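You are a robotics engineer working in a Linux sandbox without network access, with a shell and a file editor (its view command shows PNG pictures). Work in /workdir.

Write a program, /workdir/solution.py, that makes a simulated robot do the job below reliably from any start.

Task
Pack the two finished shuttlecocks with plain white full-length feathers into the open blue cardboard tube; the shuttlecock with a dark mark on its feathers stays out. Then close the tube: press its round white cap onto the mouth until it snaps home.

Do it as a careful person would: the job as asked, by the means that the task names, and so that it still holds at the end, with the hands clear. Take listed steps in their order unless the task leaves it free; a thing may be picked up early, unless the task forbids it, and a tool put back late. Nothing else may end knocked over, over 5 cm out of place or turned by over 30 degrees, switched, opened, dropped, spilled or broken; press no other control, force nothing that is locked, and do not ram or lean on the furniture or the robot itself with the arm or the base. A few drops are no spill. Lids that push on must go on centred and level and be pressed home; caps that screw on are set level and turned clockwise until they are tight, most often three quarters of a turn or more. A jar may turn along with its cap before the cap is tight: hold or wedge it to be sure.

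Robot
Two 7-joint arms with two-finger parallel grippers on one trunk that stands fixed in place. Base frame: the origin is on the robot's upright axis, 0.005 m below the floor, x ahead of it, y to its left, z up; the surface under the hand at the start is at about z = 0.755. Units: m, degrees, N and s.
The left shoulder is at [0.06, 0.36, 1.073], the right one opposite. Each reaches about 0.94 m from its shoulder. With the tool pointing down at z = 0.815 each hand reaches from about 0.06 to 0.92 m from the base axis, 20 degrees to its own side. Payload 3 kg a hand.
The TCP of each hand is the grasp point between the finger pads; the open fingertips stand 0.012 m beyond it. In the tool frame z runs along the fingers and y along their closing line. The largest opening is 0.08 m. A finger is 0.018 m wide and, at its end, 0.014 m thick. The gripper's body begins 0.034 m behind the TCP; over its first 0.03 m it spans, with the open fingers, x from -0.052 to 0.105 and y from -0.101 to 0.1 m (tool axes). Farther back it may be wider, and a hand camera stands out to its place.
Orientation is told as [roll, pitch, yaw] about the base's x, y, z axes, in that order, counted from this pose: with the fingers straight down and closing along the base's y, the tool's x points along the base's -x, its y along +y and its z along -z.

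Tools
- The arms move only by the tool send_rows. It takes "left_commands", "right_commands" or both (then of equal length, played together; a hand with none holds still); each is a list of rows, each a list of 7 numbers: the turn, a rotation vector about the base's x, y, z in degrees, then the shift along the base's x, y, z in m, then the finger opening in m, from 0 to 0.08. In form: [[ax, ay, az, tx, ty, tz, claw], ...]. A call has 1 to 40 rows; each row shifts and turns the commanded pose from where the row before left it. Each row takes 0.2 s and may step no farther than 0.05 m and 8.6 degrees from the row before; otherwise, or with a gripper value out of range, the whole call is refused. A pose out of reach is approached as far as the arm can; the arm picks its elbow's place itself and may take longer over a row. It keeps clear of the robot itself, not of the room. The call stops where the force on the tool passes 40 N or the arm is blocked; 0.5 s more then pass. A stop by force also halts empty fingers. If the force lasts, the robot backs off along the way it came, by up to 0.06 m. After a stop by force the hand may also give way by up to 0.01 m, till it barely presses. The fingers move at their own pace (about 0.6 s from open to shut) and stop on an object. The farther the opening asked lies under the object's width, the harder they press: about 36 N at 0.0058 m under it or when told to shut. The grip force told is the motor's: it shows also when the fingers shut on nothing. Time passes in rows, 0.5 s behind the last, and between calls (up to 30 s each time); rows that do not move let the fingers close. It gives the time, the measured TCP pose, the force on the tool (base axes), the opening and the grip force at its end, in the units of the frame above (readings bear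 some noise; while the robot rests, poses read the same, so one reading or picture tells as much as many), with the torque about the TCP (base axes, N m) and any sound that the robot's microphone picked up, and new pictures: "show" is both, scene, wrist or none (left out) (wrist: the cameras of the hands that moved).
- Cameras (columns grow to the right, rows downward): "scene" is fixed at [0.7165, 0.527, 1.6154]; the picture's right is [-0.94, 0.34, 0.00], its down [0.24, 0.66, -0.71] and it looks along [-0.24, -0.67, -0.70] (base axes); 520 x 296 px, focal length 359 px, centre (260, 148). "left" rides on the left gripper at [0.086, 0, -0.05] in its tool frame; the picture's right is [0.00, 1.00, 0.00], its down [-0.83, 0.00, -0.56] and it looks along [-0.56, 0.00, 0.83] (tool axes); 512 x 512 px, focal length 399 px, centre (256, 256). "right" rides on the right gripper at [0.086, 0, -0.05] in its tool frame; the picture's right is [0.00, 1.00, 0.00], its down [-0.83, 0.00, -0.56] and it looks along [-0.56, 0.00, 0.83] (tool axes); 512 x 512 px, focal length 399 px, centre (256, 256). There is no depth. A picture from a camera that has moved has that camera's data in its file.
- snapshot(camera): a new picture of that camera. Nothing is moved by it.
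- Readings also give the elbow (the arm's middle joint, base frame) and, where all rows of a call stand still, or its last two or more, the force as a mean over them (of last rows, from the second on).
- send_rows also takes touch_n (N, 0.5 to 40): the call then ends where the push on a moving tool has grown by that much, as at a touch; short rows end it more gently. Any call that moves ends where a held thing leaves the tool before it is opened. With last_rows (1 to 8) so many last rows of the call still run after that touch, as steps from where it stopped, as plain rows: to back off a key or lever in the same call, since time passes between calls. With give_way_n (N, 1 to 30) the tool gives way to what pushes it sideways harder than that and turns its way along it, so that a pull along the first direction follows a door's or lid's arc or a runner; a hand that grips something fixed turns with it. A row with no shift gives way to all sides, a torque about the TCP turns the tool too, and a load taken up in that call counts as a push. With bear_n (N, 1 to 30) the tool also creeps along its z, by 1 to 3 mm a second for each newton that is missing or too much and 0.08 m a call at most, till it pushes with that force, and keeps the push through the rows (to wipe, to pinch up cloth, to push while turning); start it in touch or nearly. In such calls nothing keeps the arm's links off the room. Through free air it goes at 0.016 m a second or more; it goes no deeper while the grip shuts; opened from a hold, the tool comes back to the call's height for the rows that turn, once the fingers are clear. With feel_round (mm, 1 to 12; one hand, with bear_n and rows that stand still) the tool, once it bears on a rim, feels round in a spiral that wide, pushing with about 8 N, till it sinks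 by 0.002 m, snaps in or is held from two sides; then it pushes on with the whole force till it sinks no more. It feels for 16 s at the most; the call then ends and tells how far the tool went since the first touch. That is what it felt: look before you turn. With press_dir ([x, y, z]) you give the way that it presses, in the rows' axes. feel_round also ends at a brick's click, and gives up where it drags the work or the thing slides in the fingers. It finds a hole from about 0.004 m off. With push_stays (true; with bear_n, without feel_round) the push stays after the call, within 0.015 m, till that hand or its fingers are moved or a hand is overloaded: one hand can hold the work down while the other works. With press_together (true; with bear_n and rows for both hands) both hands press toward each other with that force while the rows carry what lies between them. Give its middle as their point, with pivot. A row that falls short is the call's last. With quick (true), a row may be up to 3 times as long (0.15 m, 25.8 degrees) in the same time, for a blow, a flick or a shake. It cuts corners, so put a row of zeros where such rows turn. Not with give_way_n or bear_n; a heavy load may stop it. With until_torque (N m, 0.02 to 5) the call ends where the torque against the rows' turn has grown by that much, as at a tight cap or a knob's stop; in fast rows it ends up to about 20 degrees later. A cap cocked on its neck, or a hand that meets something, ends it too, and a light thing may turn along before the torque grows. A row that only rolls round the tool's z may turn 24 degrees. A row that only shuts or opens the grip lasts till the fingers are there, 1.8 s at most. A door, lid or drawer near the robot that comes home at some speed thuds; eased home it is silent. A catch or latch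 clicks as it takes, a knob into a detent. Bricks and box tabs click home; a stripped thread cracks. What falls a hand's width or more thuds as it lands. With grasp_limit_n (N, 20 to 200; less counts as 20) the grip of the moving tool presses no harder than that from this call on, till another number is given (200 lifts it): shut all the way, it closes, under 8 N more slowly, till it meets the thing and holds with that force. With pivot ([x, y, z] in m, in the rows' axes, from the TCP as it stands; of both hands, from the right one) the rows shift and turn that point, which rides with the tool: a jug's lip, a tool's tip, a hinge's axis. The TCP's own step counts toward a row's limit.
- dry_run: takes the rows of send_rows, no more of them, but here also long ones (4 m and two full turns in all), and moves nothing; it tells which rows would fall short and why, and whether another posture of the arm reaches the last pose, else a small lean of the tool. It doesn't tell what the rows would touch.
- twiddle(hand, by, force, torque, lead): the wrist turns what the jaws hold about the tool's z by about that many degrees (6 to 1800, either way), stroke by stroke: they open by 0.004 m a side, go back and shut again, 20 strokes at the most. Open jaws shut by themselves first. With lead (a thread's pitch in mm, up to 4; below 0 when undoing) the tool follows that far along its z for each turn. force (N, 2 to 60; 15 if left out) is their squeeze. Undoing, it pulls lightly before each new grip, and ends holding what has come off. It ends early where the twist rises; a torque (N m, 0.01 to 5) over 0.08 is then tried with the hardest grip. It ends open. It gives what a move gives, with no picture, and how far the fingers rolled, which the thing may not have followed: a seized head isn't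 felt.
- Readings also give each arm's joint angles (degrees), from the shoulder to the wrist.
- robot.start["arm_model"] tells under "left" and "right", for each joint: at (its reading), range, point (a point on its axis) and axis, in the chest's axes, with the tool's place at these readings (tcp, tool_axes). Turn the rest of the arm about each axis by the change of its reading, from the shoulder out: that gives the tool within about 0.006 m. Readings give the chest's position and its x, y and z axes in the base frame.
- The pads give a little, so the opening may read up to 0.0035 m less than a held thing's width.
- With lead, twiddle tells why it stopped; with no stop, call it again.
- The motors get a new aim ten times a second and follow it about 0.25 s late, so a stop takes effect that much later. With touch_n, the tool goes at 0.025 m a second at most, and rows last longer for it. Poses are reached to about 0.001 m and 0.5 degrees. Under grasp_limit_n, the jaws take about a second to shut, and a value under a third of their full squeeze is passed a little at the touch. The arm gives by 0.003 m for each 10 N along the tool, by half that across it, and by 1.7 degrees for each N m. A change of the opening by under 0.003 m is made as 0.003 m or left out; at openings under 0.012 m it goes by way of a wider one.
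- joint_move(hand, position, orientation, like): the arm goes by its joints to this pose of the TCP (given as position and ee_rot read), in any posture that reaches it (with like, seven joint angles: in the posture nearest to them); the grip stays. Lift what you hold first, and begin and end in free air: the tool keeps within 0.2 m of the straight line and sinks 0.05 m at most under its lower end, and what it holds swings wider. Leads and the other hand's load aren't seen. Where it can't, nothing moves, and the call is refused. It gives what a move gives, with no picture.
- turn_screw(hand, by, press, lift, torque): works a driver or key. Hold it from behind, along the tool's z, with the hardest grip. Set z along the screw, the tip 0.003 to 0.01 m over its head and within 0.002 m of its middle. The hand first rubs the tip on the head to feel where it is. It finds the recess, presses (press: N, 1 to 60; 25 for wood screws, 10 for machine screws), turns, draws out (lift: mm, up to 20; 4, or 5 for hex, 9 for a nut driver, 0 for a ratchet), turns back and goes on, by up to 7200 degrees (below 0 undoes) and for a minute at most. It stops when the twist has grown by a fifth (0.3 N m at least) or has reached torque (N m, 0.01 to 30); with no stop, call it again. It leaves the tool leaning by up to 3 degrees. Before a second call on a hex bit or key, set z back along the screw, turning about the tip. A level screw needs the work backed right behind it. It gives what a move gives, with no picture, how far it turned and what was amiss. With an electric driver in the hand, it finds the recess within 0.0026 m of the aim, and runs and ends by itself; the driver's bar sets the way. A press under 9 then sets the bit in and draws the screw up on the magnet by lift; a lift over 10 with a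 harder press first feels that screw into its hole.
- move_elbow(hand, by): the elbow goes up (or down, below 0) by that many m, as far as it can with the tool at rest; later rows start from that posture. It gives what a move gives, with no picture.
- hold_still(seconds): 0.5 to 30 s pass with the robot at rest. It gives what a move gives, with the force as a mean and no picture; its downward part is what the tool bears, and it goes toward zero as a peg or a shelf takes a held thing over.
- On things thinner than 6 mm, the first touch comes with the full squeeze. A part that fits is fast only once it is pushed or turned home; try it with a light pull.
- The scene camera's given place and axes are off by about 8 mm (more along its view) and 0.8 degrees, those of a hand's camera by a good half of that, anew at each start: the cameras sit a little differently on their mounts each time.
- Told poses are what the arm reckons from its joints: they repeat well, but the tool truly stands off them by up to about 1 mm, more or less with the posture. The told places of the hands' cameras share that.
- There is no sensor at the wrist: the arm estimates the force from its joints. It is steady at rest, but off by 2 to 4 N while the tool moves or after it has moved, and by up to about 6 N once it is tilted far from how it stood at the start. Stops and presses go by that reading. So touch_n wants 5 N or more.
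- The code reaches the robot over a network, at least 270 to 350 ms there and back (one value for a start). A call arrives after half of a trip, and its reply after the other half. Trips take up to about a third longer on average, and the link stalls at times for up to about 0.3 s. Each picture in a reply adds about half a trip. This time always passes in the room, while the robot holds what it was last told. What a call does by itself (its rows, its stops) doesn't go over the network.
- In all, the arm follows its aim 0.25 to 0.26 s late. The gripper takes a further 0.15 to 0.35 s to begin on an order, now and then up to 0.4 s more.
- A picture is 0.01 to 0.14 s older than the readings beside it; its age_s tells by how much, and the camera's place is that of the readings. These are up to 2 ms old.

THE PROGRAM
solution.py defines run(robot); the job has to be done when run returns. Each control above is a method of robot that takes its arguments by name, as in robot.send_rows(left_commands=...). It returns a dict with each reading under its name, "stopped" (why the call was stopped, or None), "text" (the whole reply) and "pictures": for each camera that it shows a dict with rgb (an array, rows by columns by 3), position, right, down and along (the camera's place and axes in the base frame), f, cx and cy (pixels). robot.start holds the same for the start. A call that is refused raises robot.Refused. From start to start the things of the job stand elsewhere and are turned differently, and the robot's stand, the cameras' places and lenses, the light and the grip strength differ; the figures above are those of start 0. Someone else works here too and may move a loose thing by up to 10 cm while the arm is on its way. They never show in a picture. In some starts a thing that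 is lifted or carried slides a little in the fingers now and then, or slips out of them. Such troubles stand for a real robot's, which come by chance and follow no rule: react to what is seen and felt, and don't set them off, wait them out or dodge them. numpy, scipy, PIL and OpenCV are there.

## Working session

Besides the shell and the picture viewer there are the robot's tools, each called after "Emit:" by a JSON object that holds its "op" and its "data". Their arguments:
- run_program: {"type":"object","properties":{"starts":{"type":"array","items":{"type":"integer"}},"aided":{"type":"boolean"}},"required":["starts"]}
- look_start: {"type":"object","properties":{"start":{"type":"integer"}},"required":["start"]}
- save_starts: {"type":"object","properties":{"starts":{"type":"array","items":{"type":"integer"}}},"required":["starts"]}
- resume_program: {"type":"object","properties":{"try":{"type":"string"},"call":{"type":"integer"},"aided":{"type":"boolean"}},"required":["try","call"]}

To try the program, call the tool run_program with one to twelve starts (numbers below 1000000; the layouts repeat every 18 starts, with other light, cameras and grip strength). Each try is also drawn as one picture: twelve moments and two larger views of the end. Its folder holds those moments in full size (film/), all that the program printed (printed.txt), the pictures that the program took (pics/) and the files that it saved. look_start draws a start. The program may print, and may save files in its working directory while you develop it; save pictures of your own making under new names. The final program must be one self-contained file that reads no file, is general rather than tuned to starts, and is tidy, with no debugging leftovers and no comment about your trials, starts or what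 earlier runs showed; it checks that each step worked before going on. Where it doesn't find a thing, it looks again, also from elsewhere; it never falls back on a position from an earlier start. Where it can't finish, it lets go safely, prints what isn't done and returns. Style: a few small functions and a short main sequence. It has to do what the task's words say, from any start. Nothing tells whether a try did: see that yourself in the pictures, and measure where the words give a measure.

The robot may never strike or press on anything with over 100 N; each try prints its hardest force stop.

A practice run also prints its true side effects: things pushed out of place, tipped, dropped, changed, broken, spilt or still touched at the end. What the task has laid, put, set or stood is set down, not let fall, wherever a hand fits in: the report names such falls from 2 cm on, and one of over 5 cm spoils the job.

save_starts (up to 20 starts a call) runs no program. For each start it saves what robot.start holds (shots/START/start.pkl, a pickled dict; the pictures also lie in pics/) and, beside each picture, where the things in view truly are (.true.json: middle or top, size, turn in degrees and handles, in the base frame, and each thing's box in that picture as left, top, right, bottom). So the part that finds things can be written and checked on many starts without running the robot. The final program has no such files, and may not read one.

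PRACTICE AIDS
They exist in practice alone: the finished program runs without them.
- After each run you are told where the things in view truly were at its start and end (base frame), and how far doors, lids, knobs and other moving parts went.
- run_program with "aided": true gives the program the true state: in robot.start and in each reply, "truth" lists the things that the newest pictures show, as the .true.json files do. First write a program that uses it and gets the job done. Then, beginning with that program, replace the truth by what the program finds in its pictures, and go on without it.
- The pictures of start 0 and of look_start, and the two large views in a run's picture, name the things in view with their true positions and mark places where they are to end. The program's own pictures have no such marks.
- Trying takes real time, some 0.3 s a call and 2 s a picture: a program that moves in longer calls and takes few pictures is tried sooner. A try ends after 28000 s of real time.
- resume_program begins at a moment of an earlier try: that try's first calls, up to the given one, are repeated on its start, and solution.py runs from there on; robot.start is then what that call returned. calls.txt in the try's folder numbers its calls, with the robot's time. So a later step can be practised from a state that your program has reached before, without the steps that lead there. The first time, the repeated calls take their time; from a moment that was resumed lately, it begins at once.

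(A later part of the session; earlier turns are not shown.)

View /workdir/dev/m.png

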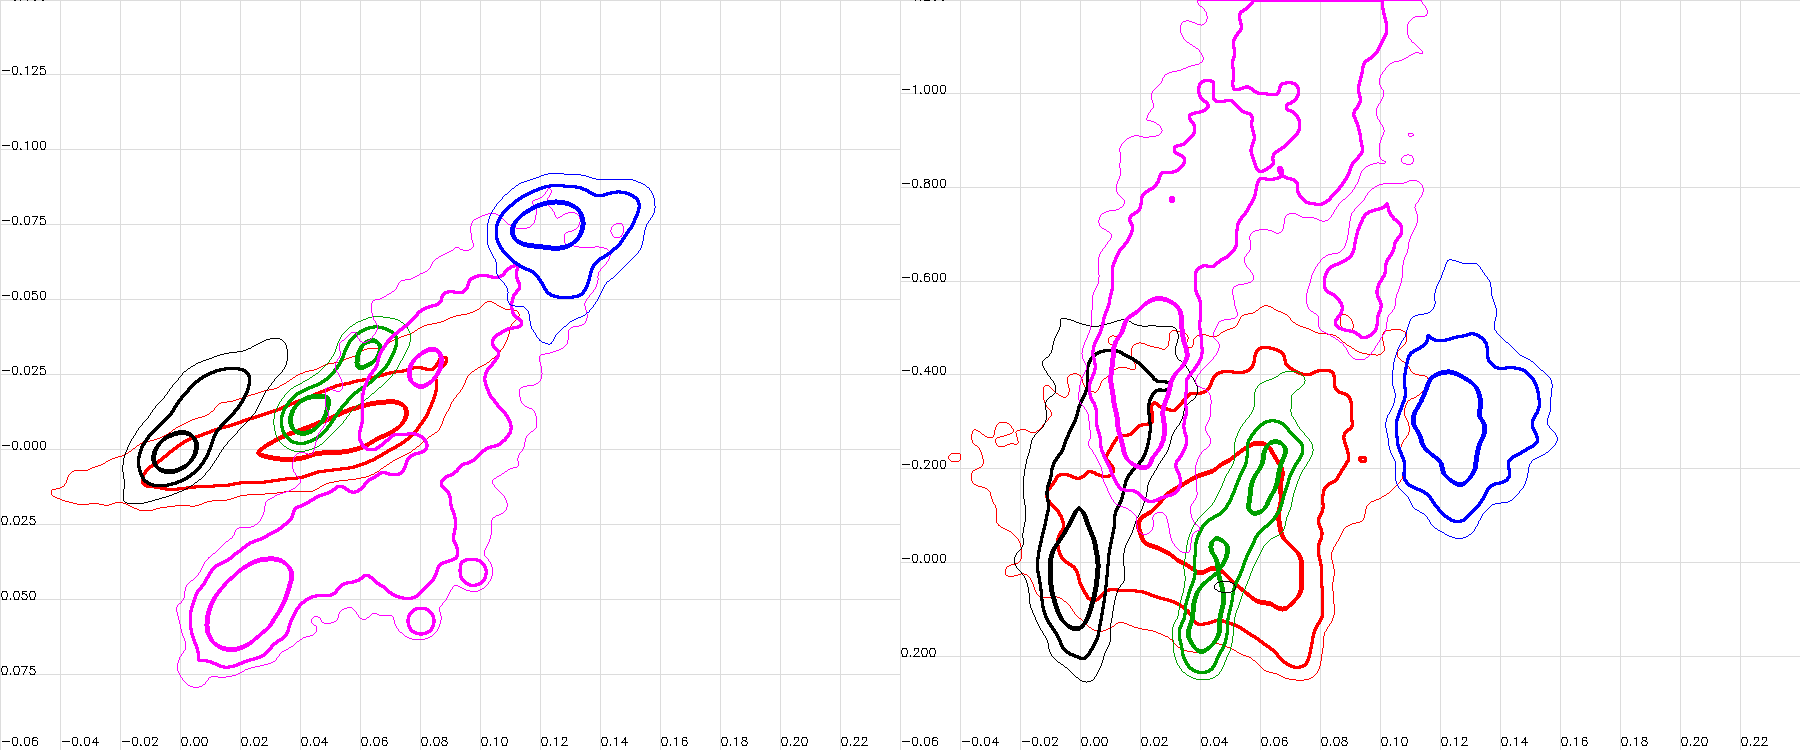

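```bash
cd /workdir && ls -la . src dev && cat src/1_head.py src/2_view.py src/3_tube.py
```

```text
.:
total 84
drwxr-xr-x  9 agent agent  4096 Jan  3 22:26 .
drwxr-xr-x 22 root  root   4096 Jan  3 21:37 ..
drwxr-xr-x  2 agent agent  4096 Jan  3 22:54 dev
drwxr-xr-x  2 agent agent  4096 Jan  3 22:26 old
drwxr-xr-x  2 agent agent  4096 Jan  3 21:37 pics
drwxr-xr-x 49 agent agent  4096 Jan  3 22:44 runs
drwxr-xr-x 20 agent agent  4096 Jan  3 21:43 shots
-rw-r--r--  1 agent agent 45939 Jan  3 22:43 solution.py
drwxr-xr-x  2 agent agent  4096 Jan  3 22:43 src
drwxr-xr-x  3 agent agent  4096 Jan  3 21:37 start0

dev:
total 16604
drwxr-xr-x 2 agent agent    4096 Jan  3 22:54 .
drwxr-xr-x 9 agent agent    4096 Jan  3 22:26 ..
-rw-r--r-- 1 agent agent    1044 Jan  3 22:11 a.py
-rw-r--r-- 1 agent agent     807 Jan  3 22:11 b.py
-rw-r--r-- 1 agent agent    2511 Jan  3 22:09 ba.pkl
-rw-r--r-- 1 agent agent    2331 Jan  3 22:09 ba.py
-rw-r--r-- 1 agent agent    2010 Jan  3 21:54 base.py
-rw-r--r-- 1 agent agent     904 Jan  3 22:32 c.py
-rw-r--r-- 1 agent agent    2331 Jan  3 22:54 d.py
-rw-r--r-- 1 agent agent    1588 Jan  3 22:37 e.py
-rw-r--r-- 1 agent agent     416 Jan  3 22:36 f.py
-rw-r--r-- 1 agent agent    2342 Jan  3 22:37 lib.py
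-rw-r--r-- 1 agent agent  143327 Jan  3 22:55 m.png
-rw-r--r-- 1 agent agent     608 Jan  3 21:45 mont.py
-rw-r--r-- 1 agent agent   13566 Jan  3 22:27 out.txt
-rw-r--r-- 1 agent agent  244842 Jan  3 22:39 rows.pkl
-rw-r--r-- 1 agent agent     913 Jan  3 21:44 sheet.py
-rw-r--r-- 1 agent agent 2920545 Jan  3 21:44 sheet0.png
-rw-r--r-- 1 agent agent 2602102 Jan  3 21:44 sheet1.png
-rw-r--r-- 1 agent agent 2817539 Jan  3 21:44 sheet2.png
-rw-r--r-- 1 agent agent 2665628 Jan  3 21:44 sheet3.png
-rw-r--r-- 1 agent agent 2674222 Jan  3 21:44 sheet4.png
-rw-r--r-- 1 agent agent 2828364 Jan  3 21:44 sheet5.png
-rw-r--r-- 1 agent agent     726 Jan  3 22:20 show.py
-rw-r--r-- 1 agent agent    2212 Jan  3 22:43 trace.py
-rw-r--r-- 1 agent agent    4878 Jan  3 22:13 truth_run.py
-rw-r--r-- 1 agent agent     366 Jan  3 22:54 v.py

src:
total 64
drwxr-xr-x 2 agent agent  4096 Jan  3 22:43 .
drwxr-xr-x 9 agent agent  4096 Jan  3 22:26 ..
-rw-r--r-- 1 agent agent  4029 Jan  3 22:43 1_head.py
-rw-r--r-- 1 agent agent  5695 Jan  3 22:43 2_view.py
-rw-r--r-- 1 agent agent  5303 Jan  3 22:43 3_tube.py
-rw-r--r-- 1 agent agent  6360 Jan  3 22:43 4_white.py
-rw-r--r-- 1 agent agent  5730 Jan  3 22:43 6_arm.py
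-rw-r--r-- 1 agent agent 16610 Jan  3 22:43 7_cell.py
"""Pack the plain shuttlecocks into the blue tube, then press the cap on until it snaps."""
from collections import namedtuple
from contextlib import suppress

import cv2
import numpy as np
from scipy.ndimage import gaussian_filter, gaussian_filter1d, map_coordinates, maximum_filter
from scipy.optimize import least_squares
from scipy.spatial.transform import Rotation
from scipy.stats import siegelslopes

SHUTTLECOCKS = 2
MOST_SETBACKS = 10
ROUGH_BENCH_HEIGHT = 0.755

# Sizes of the things (m).
TUBE_RADIUS, TUBE_HEIGHT, COLLAR_HEIGHT = 0.0365, 0.23, 0.018
CAP_RADIUS, CAP_HEIGHT = 0.0397, 0.014
SKIRT_RADIUS, CORK_RADIUS, SHUTTLE_HEIGHT = 0.0325, 0.0135, 0.085
TRAY_HEIGHT = 0.04
LYING_TILT = 74.5  # degrees between a fallen shuttlecock's axis and the vertical

# Shapes as stacks of circles: (depth under the top, radius).
TUBE_SHAPE = [(0, TUBE_RADIUS), (TUBE_HEIGHT, TUBE_RADIUS)]
COLLAR_SHAPE = [(0, TUBE_RADIUS), (COLLAR_HEIGHT, TUBE_RADIUS)]
BAND_SHAPE = [(COLLAR_HEIGHT, 0.03665), (0.0295, 0.03665)]
CAP_SHAPE = [(0, CAP_RADIUS - 0.001), (0.001, CAP_RADIUS), (CAP_HEIGHT, CAP_RADIUS)]
CAP_FACE = [(0, CAP_RADIUS), (0, 0)]
FEATHERS = [(0.002, SKIRT_RADIUS), (0.032, 0.0215)]
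CORK = [(0.06, 0), (0.06, CORK_RADIUS), (0.073, CORK_RADIUS), (0.083, 0.007)]
CORK_BAND = [(0.0635, CORK_RADIUS), (0.0675, CORK_RADIUS)]

# The hand in its tool frame (m).
OPEN = 0.08
FINGERTIPS = np.array([[0.008, -0.031, 0.012], [0.008, 0.031, 0.012]])
PAD_TIP_EDGES = np.array([[0.0075, -0.044, 0.0109], [0.0075, 0.044, 0.0109]])
PAD_INNER_CORNERS = np.array([[-0.0056, -0.04, 0.0122], [-0.0056, 0.04, 0.0122]])
HAND_BALLS = np.array(  # x, y, z, radius: fingers, palm, camera, flange
    [(0, side * y, z, r) for side in (-1, 1) for y, z, r in ((0.046, 0.001, 0.011), (0.055, -0.025, 0.014))]
    + [(0, y, z, 0.03) for y in np.linspace(-0.078, 0.078, 7) for z in (-0.058, -0.095)]
    + [(-0.035, 0, -0.063, 0.025), (0.095, 0, -0.069, 0.021), (0.055, 0, -0.085, 0.015)]
    + [(-0.05, y, -0.133, 0.025) for y in (-0.05, 0.05)] + [(0, 0, z, 0.05) for z in (-0.14, -0.19, -0.25)])

# The arm (m): from the TCP to the wrist, its two links, and how near and far the wrist works from the shoulder.
WRIST_BACK, WRIST_ASIDE, UPPER_ARM, FOREARM = 0.207, 0.088, 0.327, 0.393
FOLDED, STRETCHED = 0.3, 0.712

# Where the left hand looks over the bench from, and where it waits: x, y, z, pitch, yaw. The right one mirrors them.
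VANTAGES = [(0.5, 0.13, 1.22, 12, 0), (0.6, 0.33, 1.16, 5, -25), (0.47, 0.03, 1.13, 25, 0), (0.74, 0.3, 1.12, 0, -80),
            (0.68, 0.05, 1.12, 0, -20)]
WAITING = (0.42, 0.49, 1.2, -10, -50)

UP = np.array([0.0, 0.0, 1.0])

Pose = namedtuple("Pose", "point pitch yaw")
Thing = namedtuple("Thing", "kind top axis score")


class Setback(Exception):
    """A step did not go as planned."""


# ---------------------------------------------------------------- geometry

def tool_axes(pitch, yaw, roll=0.0):
    """The tool's x, y and z as columns."""
    return Rotation.from_euler("xyz", [roll, pitch, yaw], degrees=True).as_matrix() * [-1, 1, -1]


def heading(yaw):
    return np.array([np.cos(np.radians(yaw)), np.sin(np.radians(yaw)), 0.0])


def bearing(vector):
    return np.degrees(np.arctan2(vector[1], vector[0]))


def unit(vectors):
    return vectors / np.linalg.norm(vectors, axis=-1, keepdims=True)


def apart(first, second):
    """Distance between two points as seen from above."""
    return np.linalg.norm((first - second)[..., :2], axis=-1)


def at_height(pose, height):
    return pose._replace(point=np.append(pose.point[:2], height))


def backed(pose, by):
    """A pose drawn back along the fingers."""
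    return pose._replace(point=pose.point - by * tool_axes(pose.pitch, pose.yaw)[:, 2])


def spokes(count, axis=UP):
    """Unit vectors spread evenly round an axis."""
    first = unit(np.cross(axis, np.eye(3)[np.argmin(np.abs(axis))]))
    angles = np.linspace(0, 2 * np.pi, count, endpoint=False)[:, None]
    return np.cos(angles) * first + np.sin(angles) * np.cross(axis, first)


# ---------------------------------------------------------------- cameras

def blobs(mask, least=30):
    """Pixels (column, row) of each connected patch, the largest first."""
    _, labels, stats, _ = cv2.connectedComponentsWithStats(mask.astype(np.uint8))
    order = 1 + np.argsort(-stats[1:, cv2.CC_STAT_AREA])
    return [np.argwhere(labels == k)[:, ::-1] for k in order[:6] if stats[k, cv2.CC_STAT_AREA] >= least]


def opened(mask, size):
    return cv2.morphologyEx(mask.astype(np.uint8), cv2.MORPH_OPEN, np.ones((size, size))) > 0


def grown(mask, by):
    return cv2.distanceTransform((~mask).astype(np.uint8), cv2.DIST_L2, 5) <= by


def ramp(values, zero, one):
    return np.clip((values - zero) / (one - zero), 0, 1)


def sample(image, pixels):
    """The image's values at fractional pixels; 0 outside it."""
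    return map_coordinates(image, [pixels[..., 1] - 0.5, pixels[..., 0] - 0.5], output=float, order=1)


class View:
    """One picture of a hand camera, with its colours judged against the cream bench.

    `mount` corrects the told camera by a shift in its own axes and a roll. `fingertips` are two points
    that bound the picture's lower corners, where the fingers show.
    """

    def __init__(self, picture, mount, bench_colour, fingertips):
        told = np.column_stack([picture["right"], picture["down"], picture["along"]])
        self.eye = picture["position"] + told @ mount[:3]
        self.axes = told @ Rotation.from_rotvec([0, 0, mount[3]]).as_matrix()
        self.focal, self.centre = picture["f"], np.array([picture["cx"], picture["cy"]], float)
        self.rgb = np.asarray(picture["rgb"], np.float32)
        (left, top), (right, _) = np.maximum(self.project(fingertips), 0).astype(int)
        self.free = np.ones(self.rgb.shape[:2], bool)
        self.free[top:, :left] = self.free[top:, right:] = False

        colour = (cv2.GaussianBlur(self.rgb, (0, 0), 1.2) + 4) / (bench_colour + 4)
        red, green, blue = np.moveaxis(np.log(colour), 2, 0)
        cool, pink = blue - (red + green) / 2, red - green
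        self.light = colour.mean(axis=2)
        self.blue = blue - red > 0.6
        self.red = pink > 0.55
        self.brown = (red - blue > 0.35) & (green - blue > 0.25 * (red - blue))
        self.bluish = ramp(cool, 0.17, 0.3) * ~grown(opened(self.blue, 15), 8)
        self.wall = (cool > 0.1) & (cool < 0.25) & (pink < -0.04) & self.free
        self.bench = (np.abs(cool) < 0.04) & (np.abs(pink) < 0.025) & self.free
        self.white = (ramp(cool, 0.025, 0.05) * ramp(cool, 0.16, 0.13) * ramp(pink, -0.06, -0.045)
                      * ramp(pink, 0.035, 0.02) * (self.light > 0.35) * self.free)

    def project(self, points):
        local = (points - self.eye) @ self.axes
        return self.centre + self.focal * local[..., :2] / np.maximum(local[..., 2:], 1e-3)

    def scale(self, point):
        """Pixels per metre at a point."""
        return self.focal / max((point - self.eye) @ self.axes[:, 2], 0.03)

    def on_level(self, pixels, height):
        """Where the rays through pixels come down to a height."""
        rays = np.insert(pixels - self.centre, 2, self.focal, axis=-1) @ self.axes.T
        return self.eye + rays * (height - self.eye[2]) / np.minimum(rays[..., 2:], -1)

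    def within(self, pixels, margin=2):
        return np.all((pixels > margin) & (pixels < 2 * self.centre - margin), axis=-1)


def main_colour(picture):
    """The colour that fills most of the middle of a picture."""
    logs = np.log(cv2.blur(np.asarray(picture["rgb"], np.float32), (5, 5))[150:330, 130:380].reshape(-1, 3) + 4)
    light = logs.mean(axis=1, keepdims=True)
    return np.exp(np.median(logs - light, axis=0) + np.median(light)) - 4


def falling_edge(profile):
    """Fractional index of the steepest fall in a profile."""
    fall = -np.diff(gaussian_filter1d(profile, 0.7))
    weight = np.maximum(fall - 0.4 * fall.max(), 1e-9) * (np.abs(np.arange(len(fall)) - fall.argmax()) <= 2)
    return 1 + weight @ np.arange(len(fall)) / weight.sum()


def pad_marks(half):
    """Innermost column and top row of the black finger pad in the right half of a picture."""
    dark = cv2.GaussianBlur(half, (0, 0), 1.5) < 0.6 * np.median(half[300:, :100])
    dark[:310] = dark[:, :90] = False
    for pad in blobs(opened(dark, 7), 3000):
        left, top, _, height = cv2.boundingRect(pad.astype(np.int32))
        if top > 310 and left > 90 and 80 < height < 130:
            column = min(falling_edge(half[top + k:top + k + 7, left - 6:left + 7].mean(0)) for k in range(20, 34, 3))
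            row = falling_edge(half[top - 6:top + 7, left + 18:left + 38].mean(1))
            return left - 6 + column, top - 6 + row
    return None


def fit_mount(picture, tcp, axes):
    """The camera's error on its mount, from where the open pads show in its picture."""
    light = np.asarray(picture["rgb"], float).max(axis=2)
    middle = light.shape[1] // 2
    left, right = pad_marks(light[:, middle - 1::-1]), pad_marks(light[:, middle:])
    if left is None or right is None:
        return None
    told = np.column_stack([picture["right"], picture["down"], picture["along"]])
    marks = (tcp + np.vstack([PAD_INNER_CORNERS, PAD_TIP_EDGES]) @ axes.T - picture["position"]) @ told
    seen = np.array([-left[0], right[0], left[1] - picture["cy"], right[1] - picture["cy"]]) / picture["f"]

    def misfit(mount):
        local = (marks - mount[:3]) @ Rotation.from_rotvec([0, 0, mount[3]]).as_matrix()
        return local[range(4), [0, 0, 1, 1]] / local[:, 2] - seen

    mount = least_squares(misfit, np.zeros(4)).x
    return mount if abs(mount[3]) < 0.02 and np.linalg.norm(mount[:3]) < 0.03 else None


# ---------------------------------------------------------------- outlines of round things

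def best(things):
    return max(things, key=lambda thing: thing.score)


def circles(thing, shape, count):
    return np.array([thing.top - depth * thing.axis + radius * spokes(count, thing.axis) for depth, radius in shape])


def covered(view, thing, shape):
    """Mask of the pixels that a thing covers."""
    hull = cv2.convexHull(view.project(circles(thing, shape, 36)).reshape(-1, 2).astype(np.int32))
    return cv2.fillConvexPoly(np.zeros(view.light.shape, np.uint8), hull, 1) > 0


def outline(view, thing, shape):
    """Points spread along a thing's silhouette, and its outward normals in the picture."""
    points = circles(thing, shape, 120).reshape(-1, 3)
    order = cv2.convexHull(view.project(points).astype(np.float32), returnPoints=False)[:, 0]
    hull = points[np.append(order, order[0])]
    run = np.append(0, np.cumsum(np.linalg.norm(np.diff(hull, axis=0), axis=1)))
    points = np.column_stack([np.interp(np.arange(160) / 160 * run[-1], run, values) for values in hull.T])
    tangents = view.project(np.roll(points, -1, 0)) - view.project(np.roll(points, 1, 0))
    return points, unit(tangents[:, ::-1] * [1, -1])


def find_edges(view, thing, shape, colour, reach):
    """The sharpest changes of colour near a silhouette; with a colour mask, only where that colour ends."""
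    points, normals = outline(view, thing, shape)
    reach = max(2.0, reach * view.scale(thing.top))
    steps = np.arange(-reach - 4, reach + 4.1, 0.25)
    lines = view.project(points)[:, None] + normals[:, None] * steps[:, None]
    slopes = np.array([gaussian_filter(sample(view.rgb[..., k], lines), (1, 3), order=(0, 1)) for k in range(3)])
    change = (np.linalg.norm(slopes, axis=0) / 2 + np.abs(slopes[2] - slopes[0])) * (np.abs(steps) <= reach)
    if colour is not None:
        leaving = -15 * gaussian_filter1d(sample(colour, lines), 6, order=1)
        change *= (np.abs(steps - steps[leaving.argmax(axis=1), None]) <= 3) & (leaving.max(axis=1)[:, None] > 0.6)
    edges = lines[np.arange(len(lines)), change.argmax(axis=1)]
    return points, normals, edges, (change.max(axis=1) > 0.5) & view.within(edges, 5)


def fit_outline(view, thing, parts, reaches, hidden=None):
    """Refine a thing's place and lean; its score is the share of its first part's outline that is borne out."""
    upright, stiffness = thing.axis, 200 if thing.kind == "tube" else 20
    for reach in reaches:
        found = [find_edges(view, thing, shape, colour, reach) for shape, colour in parts]
        points, normals, edges, clear = map(np.concatenate, zip(*found))
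        if hidden is not None:
            clear &= sample(hidden, edges) + sample(hidden, view.project(points)) == 0
        if clear.sum() < 30:
            return thing._replace(score=0.0)
        slack = max(0.5, 0.1 * reach * view.scale(thing.top))

        def misfit(change):
            turn = np.append(change[3:], 0)
            moved = view.project(points + change[:3] + np.cross(turn, points - thing.top))
            lean = thing.axis + np.cross(turn, thing.axis) - upright
            return np.concatenate([np.arcsinh(np.sum((moved - edges) * normals, axis=1) / slack) * clear, stiffness * lean])

        fit = least_squares(misfit, np.zeros(5), x_scale=[0.001] * 3 + [0.02] * 2, max_nfev=25)
        axis = unit(thing.axis + np.cross(np.append(fit.x[3:], 0), thing.axis))
        thing = Thing(thing.kind, thing.top + fit.x[:3], axis, np.mean(clear[:160] & (np.abs(fit.fun[:160]) < 1.3)))
    return thing


def fit_cap(view, top, reach=0.0):
    """The best fit of the cap's outline, tried from several places along the line of sight over the ground."""
    ahead = heading(bearing(top - view.eye))
    guesses = [Thing("cap", top + shift * ahead, UP, 0.0) for shift in np.arange(-reach, reach + 0.001, 0.004)]
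    return best(fit_outline(view, guess, [(CAP_SHAPE, None)], (0.003, 0.002, 0.001, 0.0005)) for guess in guesses)


def fit_tube(view, mouth, hidden=None):
    """The best fit of the tube's collar and the blue band under it, tried at `mouth` and at every brown patch."""
    parts = [(COLLAR_SHAPE, view.brown), (BAND_SHAPE, view.blue)]
    middles = [np.array(cv2.minEnclosingCircle(patch.astype(np.float32))[0]) for patch in blobs(view.brown, 1500)]
    guesses = [mouth] + [view.on_level(middle, mouth[2] - 0.009) + 0.009 * UP for middle in middles]
    fits = [fit_outline(view, Thing("tube", guess, UP, 0.0), parts, (0.012, 0.004, 0.0015, 0.0007), hidden)
            for guess in guesses]
    return best(fit._replace(score=fit.score * (abs(fit.top[2] - mouth[2]) < 0.05)) for fit in fits)


def tube_foot(view, bench):
    """Roughly where the tube stands, from the lowest of its blue; None if it does not show."""
    patches = blobs(opened(view.blue, 7), 500)
    if not patches:
        return None
    spots = view.on_level(patches[0], bench + 0.025)
    nearest = spots[apart(spots, view.eye).argmin()]
    return nearest + TUBE_RADIUS * heading(bearing(nearest - view.eye)) - 0.025 * UP


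def tube_has_moved(view, tube):
    blue = opened(view.blue, 15)
    stray = blue & ~grown(covered(view, tube, TUBE_SHAPE), 0.012 * view.scale(tube.top))
    return stray.sum() > max(300, 0.1 * blue.sum())
```

```bash
cd /workdir && cat src/4_white.py src/6_arm.py
```

```text
# ---------------------------------------------------------------- finding the cap and the shuttlecocks

AROUND, GAPS, WHITE, BAND = 1, 2, 3, 4


def quads(view, thing, shape):
    """The facets of a shape as quadrilaterals in the picture."""
    rings = view.project(circles(thing, shape, 24))
    turned = np.roll(rings, 1, axis=1)
    return np.stack([rings[:-1], turned[:-1], turned[1:], rings[1:]], axis=2).reshape(-1, 4, 2)


def draw(view, thing):
    """How a thing would look: the corner of its patch in the picture, and that patch painted with its parts."""
    layers = [(WHITE, quads(view, thing, CAP_FACE))]
    if thing.kind != "cap":
        facing = spokes(24, thing.axis) @ unit(view.eye - thing.top) > 0.1
        layers = [(GAPS, quads(view, thing, CORK)), (WHITE, quads(view, thing, CORK[:2])),
                  (BAND, quads(view, thing, CORK_BAND)[facing]), (WHITE, quads(view, thing, FEATHERS))]
    pixels = np.concatenate([facets.reshape(-1, 2) for _, facets in layers]).clip(-200, 800).astype(np.float32)
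    margin = int(0.007 * view.scale(thing.top)) + 2
    corner = np.floor(pixels.min(axis=0)).astype(int) - margin
    paint = np.zeros((np.ceil(pixels.max(axis=0)).astype(int) + margin - corner)[::-1], np.uint8)
    for part, facets in [(GAPS, [cv2.convexHull(pixels)[:, 0]])] + layers:
        for facet in facets:
            cv2.fillConvexPoly(paint, np.round((facet - corner - 0.5) * 16).astype(np.int32), part, shift=4)
    paint[grown(paint > 0, margin) & (paint == 0)] = AROUND
    return corner, paint


def cut(image, corner, shape):
    """A patch of an image, filled with 0 beyond its borders."""
    return cv2.warpAffine(image.astype(np.float32), np.column_stack([np.eye(2), -corner]), tuple(shape[::-1]))


def match(view, thing, reach):
    """Slide a thing over the bench to where the picture looks most like it."""
    corner, paint = draw(view, thing)
    span = int(reach * view.scale(thing.top)) + 1

    def share(image, part):
        weights = (paint == part) / max(np.sum(paint == part), 0.005 * paint.size)
        window = cut(image, corner - span, np.add(paint.shape, 2 * span))
        return cv2.matchTemplate(window, weights.astype(np.float32), cv2.TM_CCORR)

    plain = view.free - view.white
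    scores = share(view.white, WHITE) + share(plain, AROUND) - 0.5 * share(view.free, AROUND) - 0.5
    scores += 0.3 * share(view.bluish, BAND) - 0.3 * (thing.kind != "cap") * (share(view.white, GAPS) - 0.4)
    _, score, _, best = cv2.minMaxLoc(scores)
    return thing._replace(top=view.on_level(view.project(thing.top) + best - span, thing.top[2]), score=score)


def is_wanted(view, thing):
    """Is a match the smooth round cap, or a finished shuttlecock with no dark mark on its feathers?"""
    pixels = quads(view, thing, np.linspace(*(CAP_FACE if thing.kind == "cap" else FEATHERS), 6)).mean(axis=1)
    if thing.score < 0.5 or sample(view.free, pixels).mean() < 0.85:
        return False
    blurred = cv2.GaussianBlur(view.light, (0, 0), 0.0015 * view.scale(thing.top) + 1)
    smooth = np.median(sample(np.abs(view.light / blurred - 1), pixels)) < 0.005 + 2e-6 * view.scale(thing.top)
    if thing.kind == "cap":
        return smooth and fit_cap(view, thing.top).score > 0.6
    light = sample(view.light, pixels)
    marked = np.mean((light < 0.5 * np.median(light)) & (sample(view.free & ~view.blue, pixels) == 1)) > 0.035
    corner, paint = draw(view, thing)
    banded = cut(view.bluish, corner, paint.shape)[paint == BAND].sum() > 0.2 * np.sum(paint == BAND)
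    band_hidden = thing.kind == "standing" and np.mean(paint == BAND) < 0.008 and thing.score > 0.55
    return not smooth and not marked and (banded or band_hidden)


def lying(middle, yaw):
    """A shuttlecock on its side, given by the middle of its feathers and the way they point."""
    axis = -tool_axes(LYING_TILT, yaw)[:, 2]
    return Thing("lying", middle + 0.018 * axis, axis, 0.0)


def matches_at(view, pixel, bench):
    """The cap, a standing and a lying shuttlecock, each matched to the picture round a pixel."""
    cap = Thing("cap", view.on_level(pixel, bench + CAP_HEIGHT), UP, 0.0)
    standing = Thing("standing", view.on_level(pixel, bench + SHUTTLE_HEIGHT - 0.018) + 0.018 * UP, UP, 0.0)
    fallen = lying(view.on_level(pixel, bench + 0.0265), 0)
    for reach, turns in ((0.035, range(0, 360, 20)), (0.012, range(-15, 16, 5)), (0.004, (-2, 0, 2))):
        cap, standing = match(view, cap, reach), match(view, standing, reach)
        middle = fallen.top - 0.018 * fallen.axis
        fallen = best(match(view, lying(middle, bearing(fallen.axis) + turn), reach) for turn in turns)
    return [cap, standing, fallen]


def bench_grid(height, step):
    return np.stack(np.meshgrid(np.arange(0.25, 1.0, step), np.arange(-0.7, 0.7, step), [height]), axis=-1)[:, :, 0]


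def find_things(view, bench):
    """The cap and the plain shuttlecocks in a view, sought at each white patch of about their size."""
    pixels = view.project(bench_grid(bench + 0.04, 0.004))
    white = sample(view.white, pixels)
    spots = gaussian_filter(white, 4) - gaussian_filter(white, 14)
    return [thing for pixel in pixels[(spots == maximum_filter(spots, 17)) & (spots > 0.2)]
            for thing in matches_at(view, pixel, bench) if is_wanted(view, thing)]


def distinct(things):
    """One of each group of findings that show the same thing, the best first."""
    kept = []
    for thing in sorted(things, key=lambda thing: -thing.score):
        if all(apart(thing.top, other.top) > 0.05 for other in kept):
            kept.append(thing)
    return kept


def find_fixtures(views, bench):
    """The red tray and the wall behind the bench as upright columns: x, y, top, radius."""
    grid = bench_grid(bench, 0.01).reshape(-1, 3)
    tray = edge = np.zeros(len(grid), bool)
    for view in views:
        tray = tray | (sample(opened(view.red, 3), view.project(grid + TRAY_HEIGHT / 2 * UP)) > 0.9)
        edge = edge | (sample(view.bench, view.project(grid)) * sample(view.wall, view.project(grid + [0.02, 0, 0])) > 0.9)
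    columns = [(x, y, bench + TRAY_HEIGHT, 0.005) for x, y, _ in grid[tray]]
    if edge.sum() > 20:
        slope, offset = siegelslopes(grid[edge, 0], grid[edge, 1])
        columns.append((*([offset + 0.03, 0] + 50 * unit(np.array([1, -slope]))), 3.0, 50.0))
    return columns


# ---------------------------------------------------------------- the arms

class Arm:
    """One arm with its gripper and camera."""

    def __init__(self, robot, side):
        self.robot, self.side, self.reply = robot, side, robot.start
        self.shoulder = np.add(robot.start["chest position"], robot.start["arm_model"][side]["point"][0])
        self.claw = OPEN
        self.gripped_at = None
        self.heard_snap = False
        self.bench_colour = None
        self.mounts = []
        self.calibrate(robot.start["pictures"][side])

    @property
    def tcp(self):
        return np.array(self.reply[self.side + "_position"])

    @property
    def pose(self):
        return Pose(self.tcp, *self.reply[self.side + "_ee_rot"][1:])

    @property
    def axes(self):
        roll, pitch, yaw = self.reply[self.side + "_ee_rot"]
        return tool_axes(pitch, yaw, roll)

    @property
    def width(self):
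        return self.reply[self.side + "_width"]

    @property
    def holding(self):
        return self.width > self.claw + 0.005

    def on_own_side(self, x, y, z, pitch, yaw):
        side = np.sign(self.shoulder[1])
        return Pose(np.array([x, side * y, z]), pitch, side * yaw)

    def calibrate(self, picture):
        """Every picture that shows the open pads well adds to the camera's calibration."""
        mount = fit_mount(picture, self.tcp, self.axes) if self.claw == OPEN and self.width > OPEN - 0.0003 else None
        if mount is not None:
            self.mounts.append(mount)

    def look(self):
        """A new view. The first one has to be aimed at the bench, which gives the camera's colour cast."""
        picture = self.robot.snapshot(camera=self.side)["pictures"][self.side]
        self.calibrate(picture)
        if self.bench_colour is None:
            self.bench_colour = main_colour(picture)
        mount = np.median(self.mounts or [np.zeros(4)], axis=0)
        return View(picture, mount, self.bench_colour, self.tcp + FINGERTIPS @ self.axes.T)

    def rows(self, poses, step, swing=7.5):
        """Rows that lead through the poses in straight lines."""
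        rows, last, axes = [], self.pose, self.axes
        for pose in poses:
            angles, shift = np.subtract(pose[1:], last[1:]), pose.point - last.point
            count = int(max(np.linalg.norm(angles) / swing, np.linalg.norm(shift) / step)) + 1
            for part in np.arange(1, count + 1) / count:
                goal = tool_axes(*(last[1:] + part * angles))
                turn, axes = Rotation.from_matrix(goal @ axes.T).as_rotvec(degrees=True), goal
                rows.append([*turn.tolist(), *(shift / count).tolist(), self.claw])
            last = pose
        return rows

    def send(self, rows, **options):
        """Play rows; tells why they stopped early, or None."""
        for first in range(0, len(rows), 40):
            self.reply = self.robot.send_rows(**{self.side + "_commands": rows[first:first + 40]}, **options)
            self.heard_snap |= any("snap" in line for line in self.reply["text"].splitlines() if "heard" in line)
            if self.reply["stopped"]:
                return self.reply["stopped"]
        return None

    def stay(self, count, **options):
        return self.send([[0, 0, 0, 0, 0, 0, self.claw]] * count, **options)

    def shift(self, by, step=0.04, **options):
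        """Shift the hand without turning it; tells why it stopped early, or None."""
        count = int(np.linalg.norm(by) / step) + 1
        return self.send([[0, 0, 0, *(by / count).tolist(), self.claw]] * count, **options)

    def move(self, *poses, step=0.04):
        """Go through the poses; anything that keeps the hand from the last one is a setback."""
        stopped = self.send(self.rows(poses, step))
        if stopped or np.linalg.norm(self.tcp - poses[-1].point) > 0.005:
            raise Setback(stopped or f"the {self.side} hand fell short")

    def travel(self, pose, height):
        """Go to a pose by way of a safe height."""
        self.move(*[at_height(end, height) for end in (self.pose, pose) if end.point[2] < height - 0.002], pose)

    def can_follow(self, *poses):
        report = self.robot.dry_run(**{self.side + "_commands": self.rows(poses, 0.3, 30)})
        return f"{self.side} hand would fall short" not in report

    def set_claw(self, opening):
        self.claw = opening
        self.stay(5, grasp_limit_n=20)

    def grip(self, width):
        """Close gently on a thing of about this width."""
        self.set_claw(width - 0.02)
        self.gripped_at = self.pose
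        if abs(self.width - width) > 0.005:
            self.set_claw(OPEN)
            raise Setback("the fingers did not close on the middle of the thing")

    def wrist(self, pose):
        along = tool_axes(pose.pitch, pose.yaw)[:, 2]
        flange = pose.point - WRIST_BACK * along
        inward = self.shoulder - flange
        return flange + WRIST_ASIDE * unit(inward - along * (inward @ along))

    def stretch(self, pose):
        return np.linalg.norm(self.wrist(pose) - self.shoulder)

    def balls(self, pose):
        """Middles and radii of balls that cover the hand and the forearm, with the elbow up."""
        wrist = self.wrist(pose)
        span, inward = np.linalg.norm(self.shoulder - wrist), unit(self.shoulder - wrist)
        bend = np.arccos(np.clip((FOREARM ** 2 + span ** 2 - UPPER_ARM ** 2) / (2 * FOREARM * span), -1, 1))
        forearm = np.cos(bend) * inward + np.sin(bend) * unit(UP - inward * inward[2])
        hand = pose.point + HAND_BALLS[:, :3] @ tool_axes(pose.pitch, pose.yaw).T
        return np.vstack([hand, wrist + np.outer([0, 0.07, 0.14], forearm)]), np.append(HAND_BALLS[:, 3], [0.08] * 3)
```

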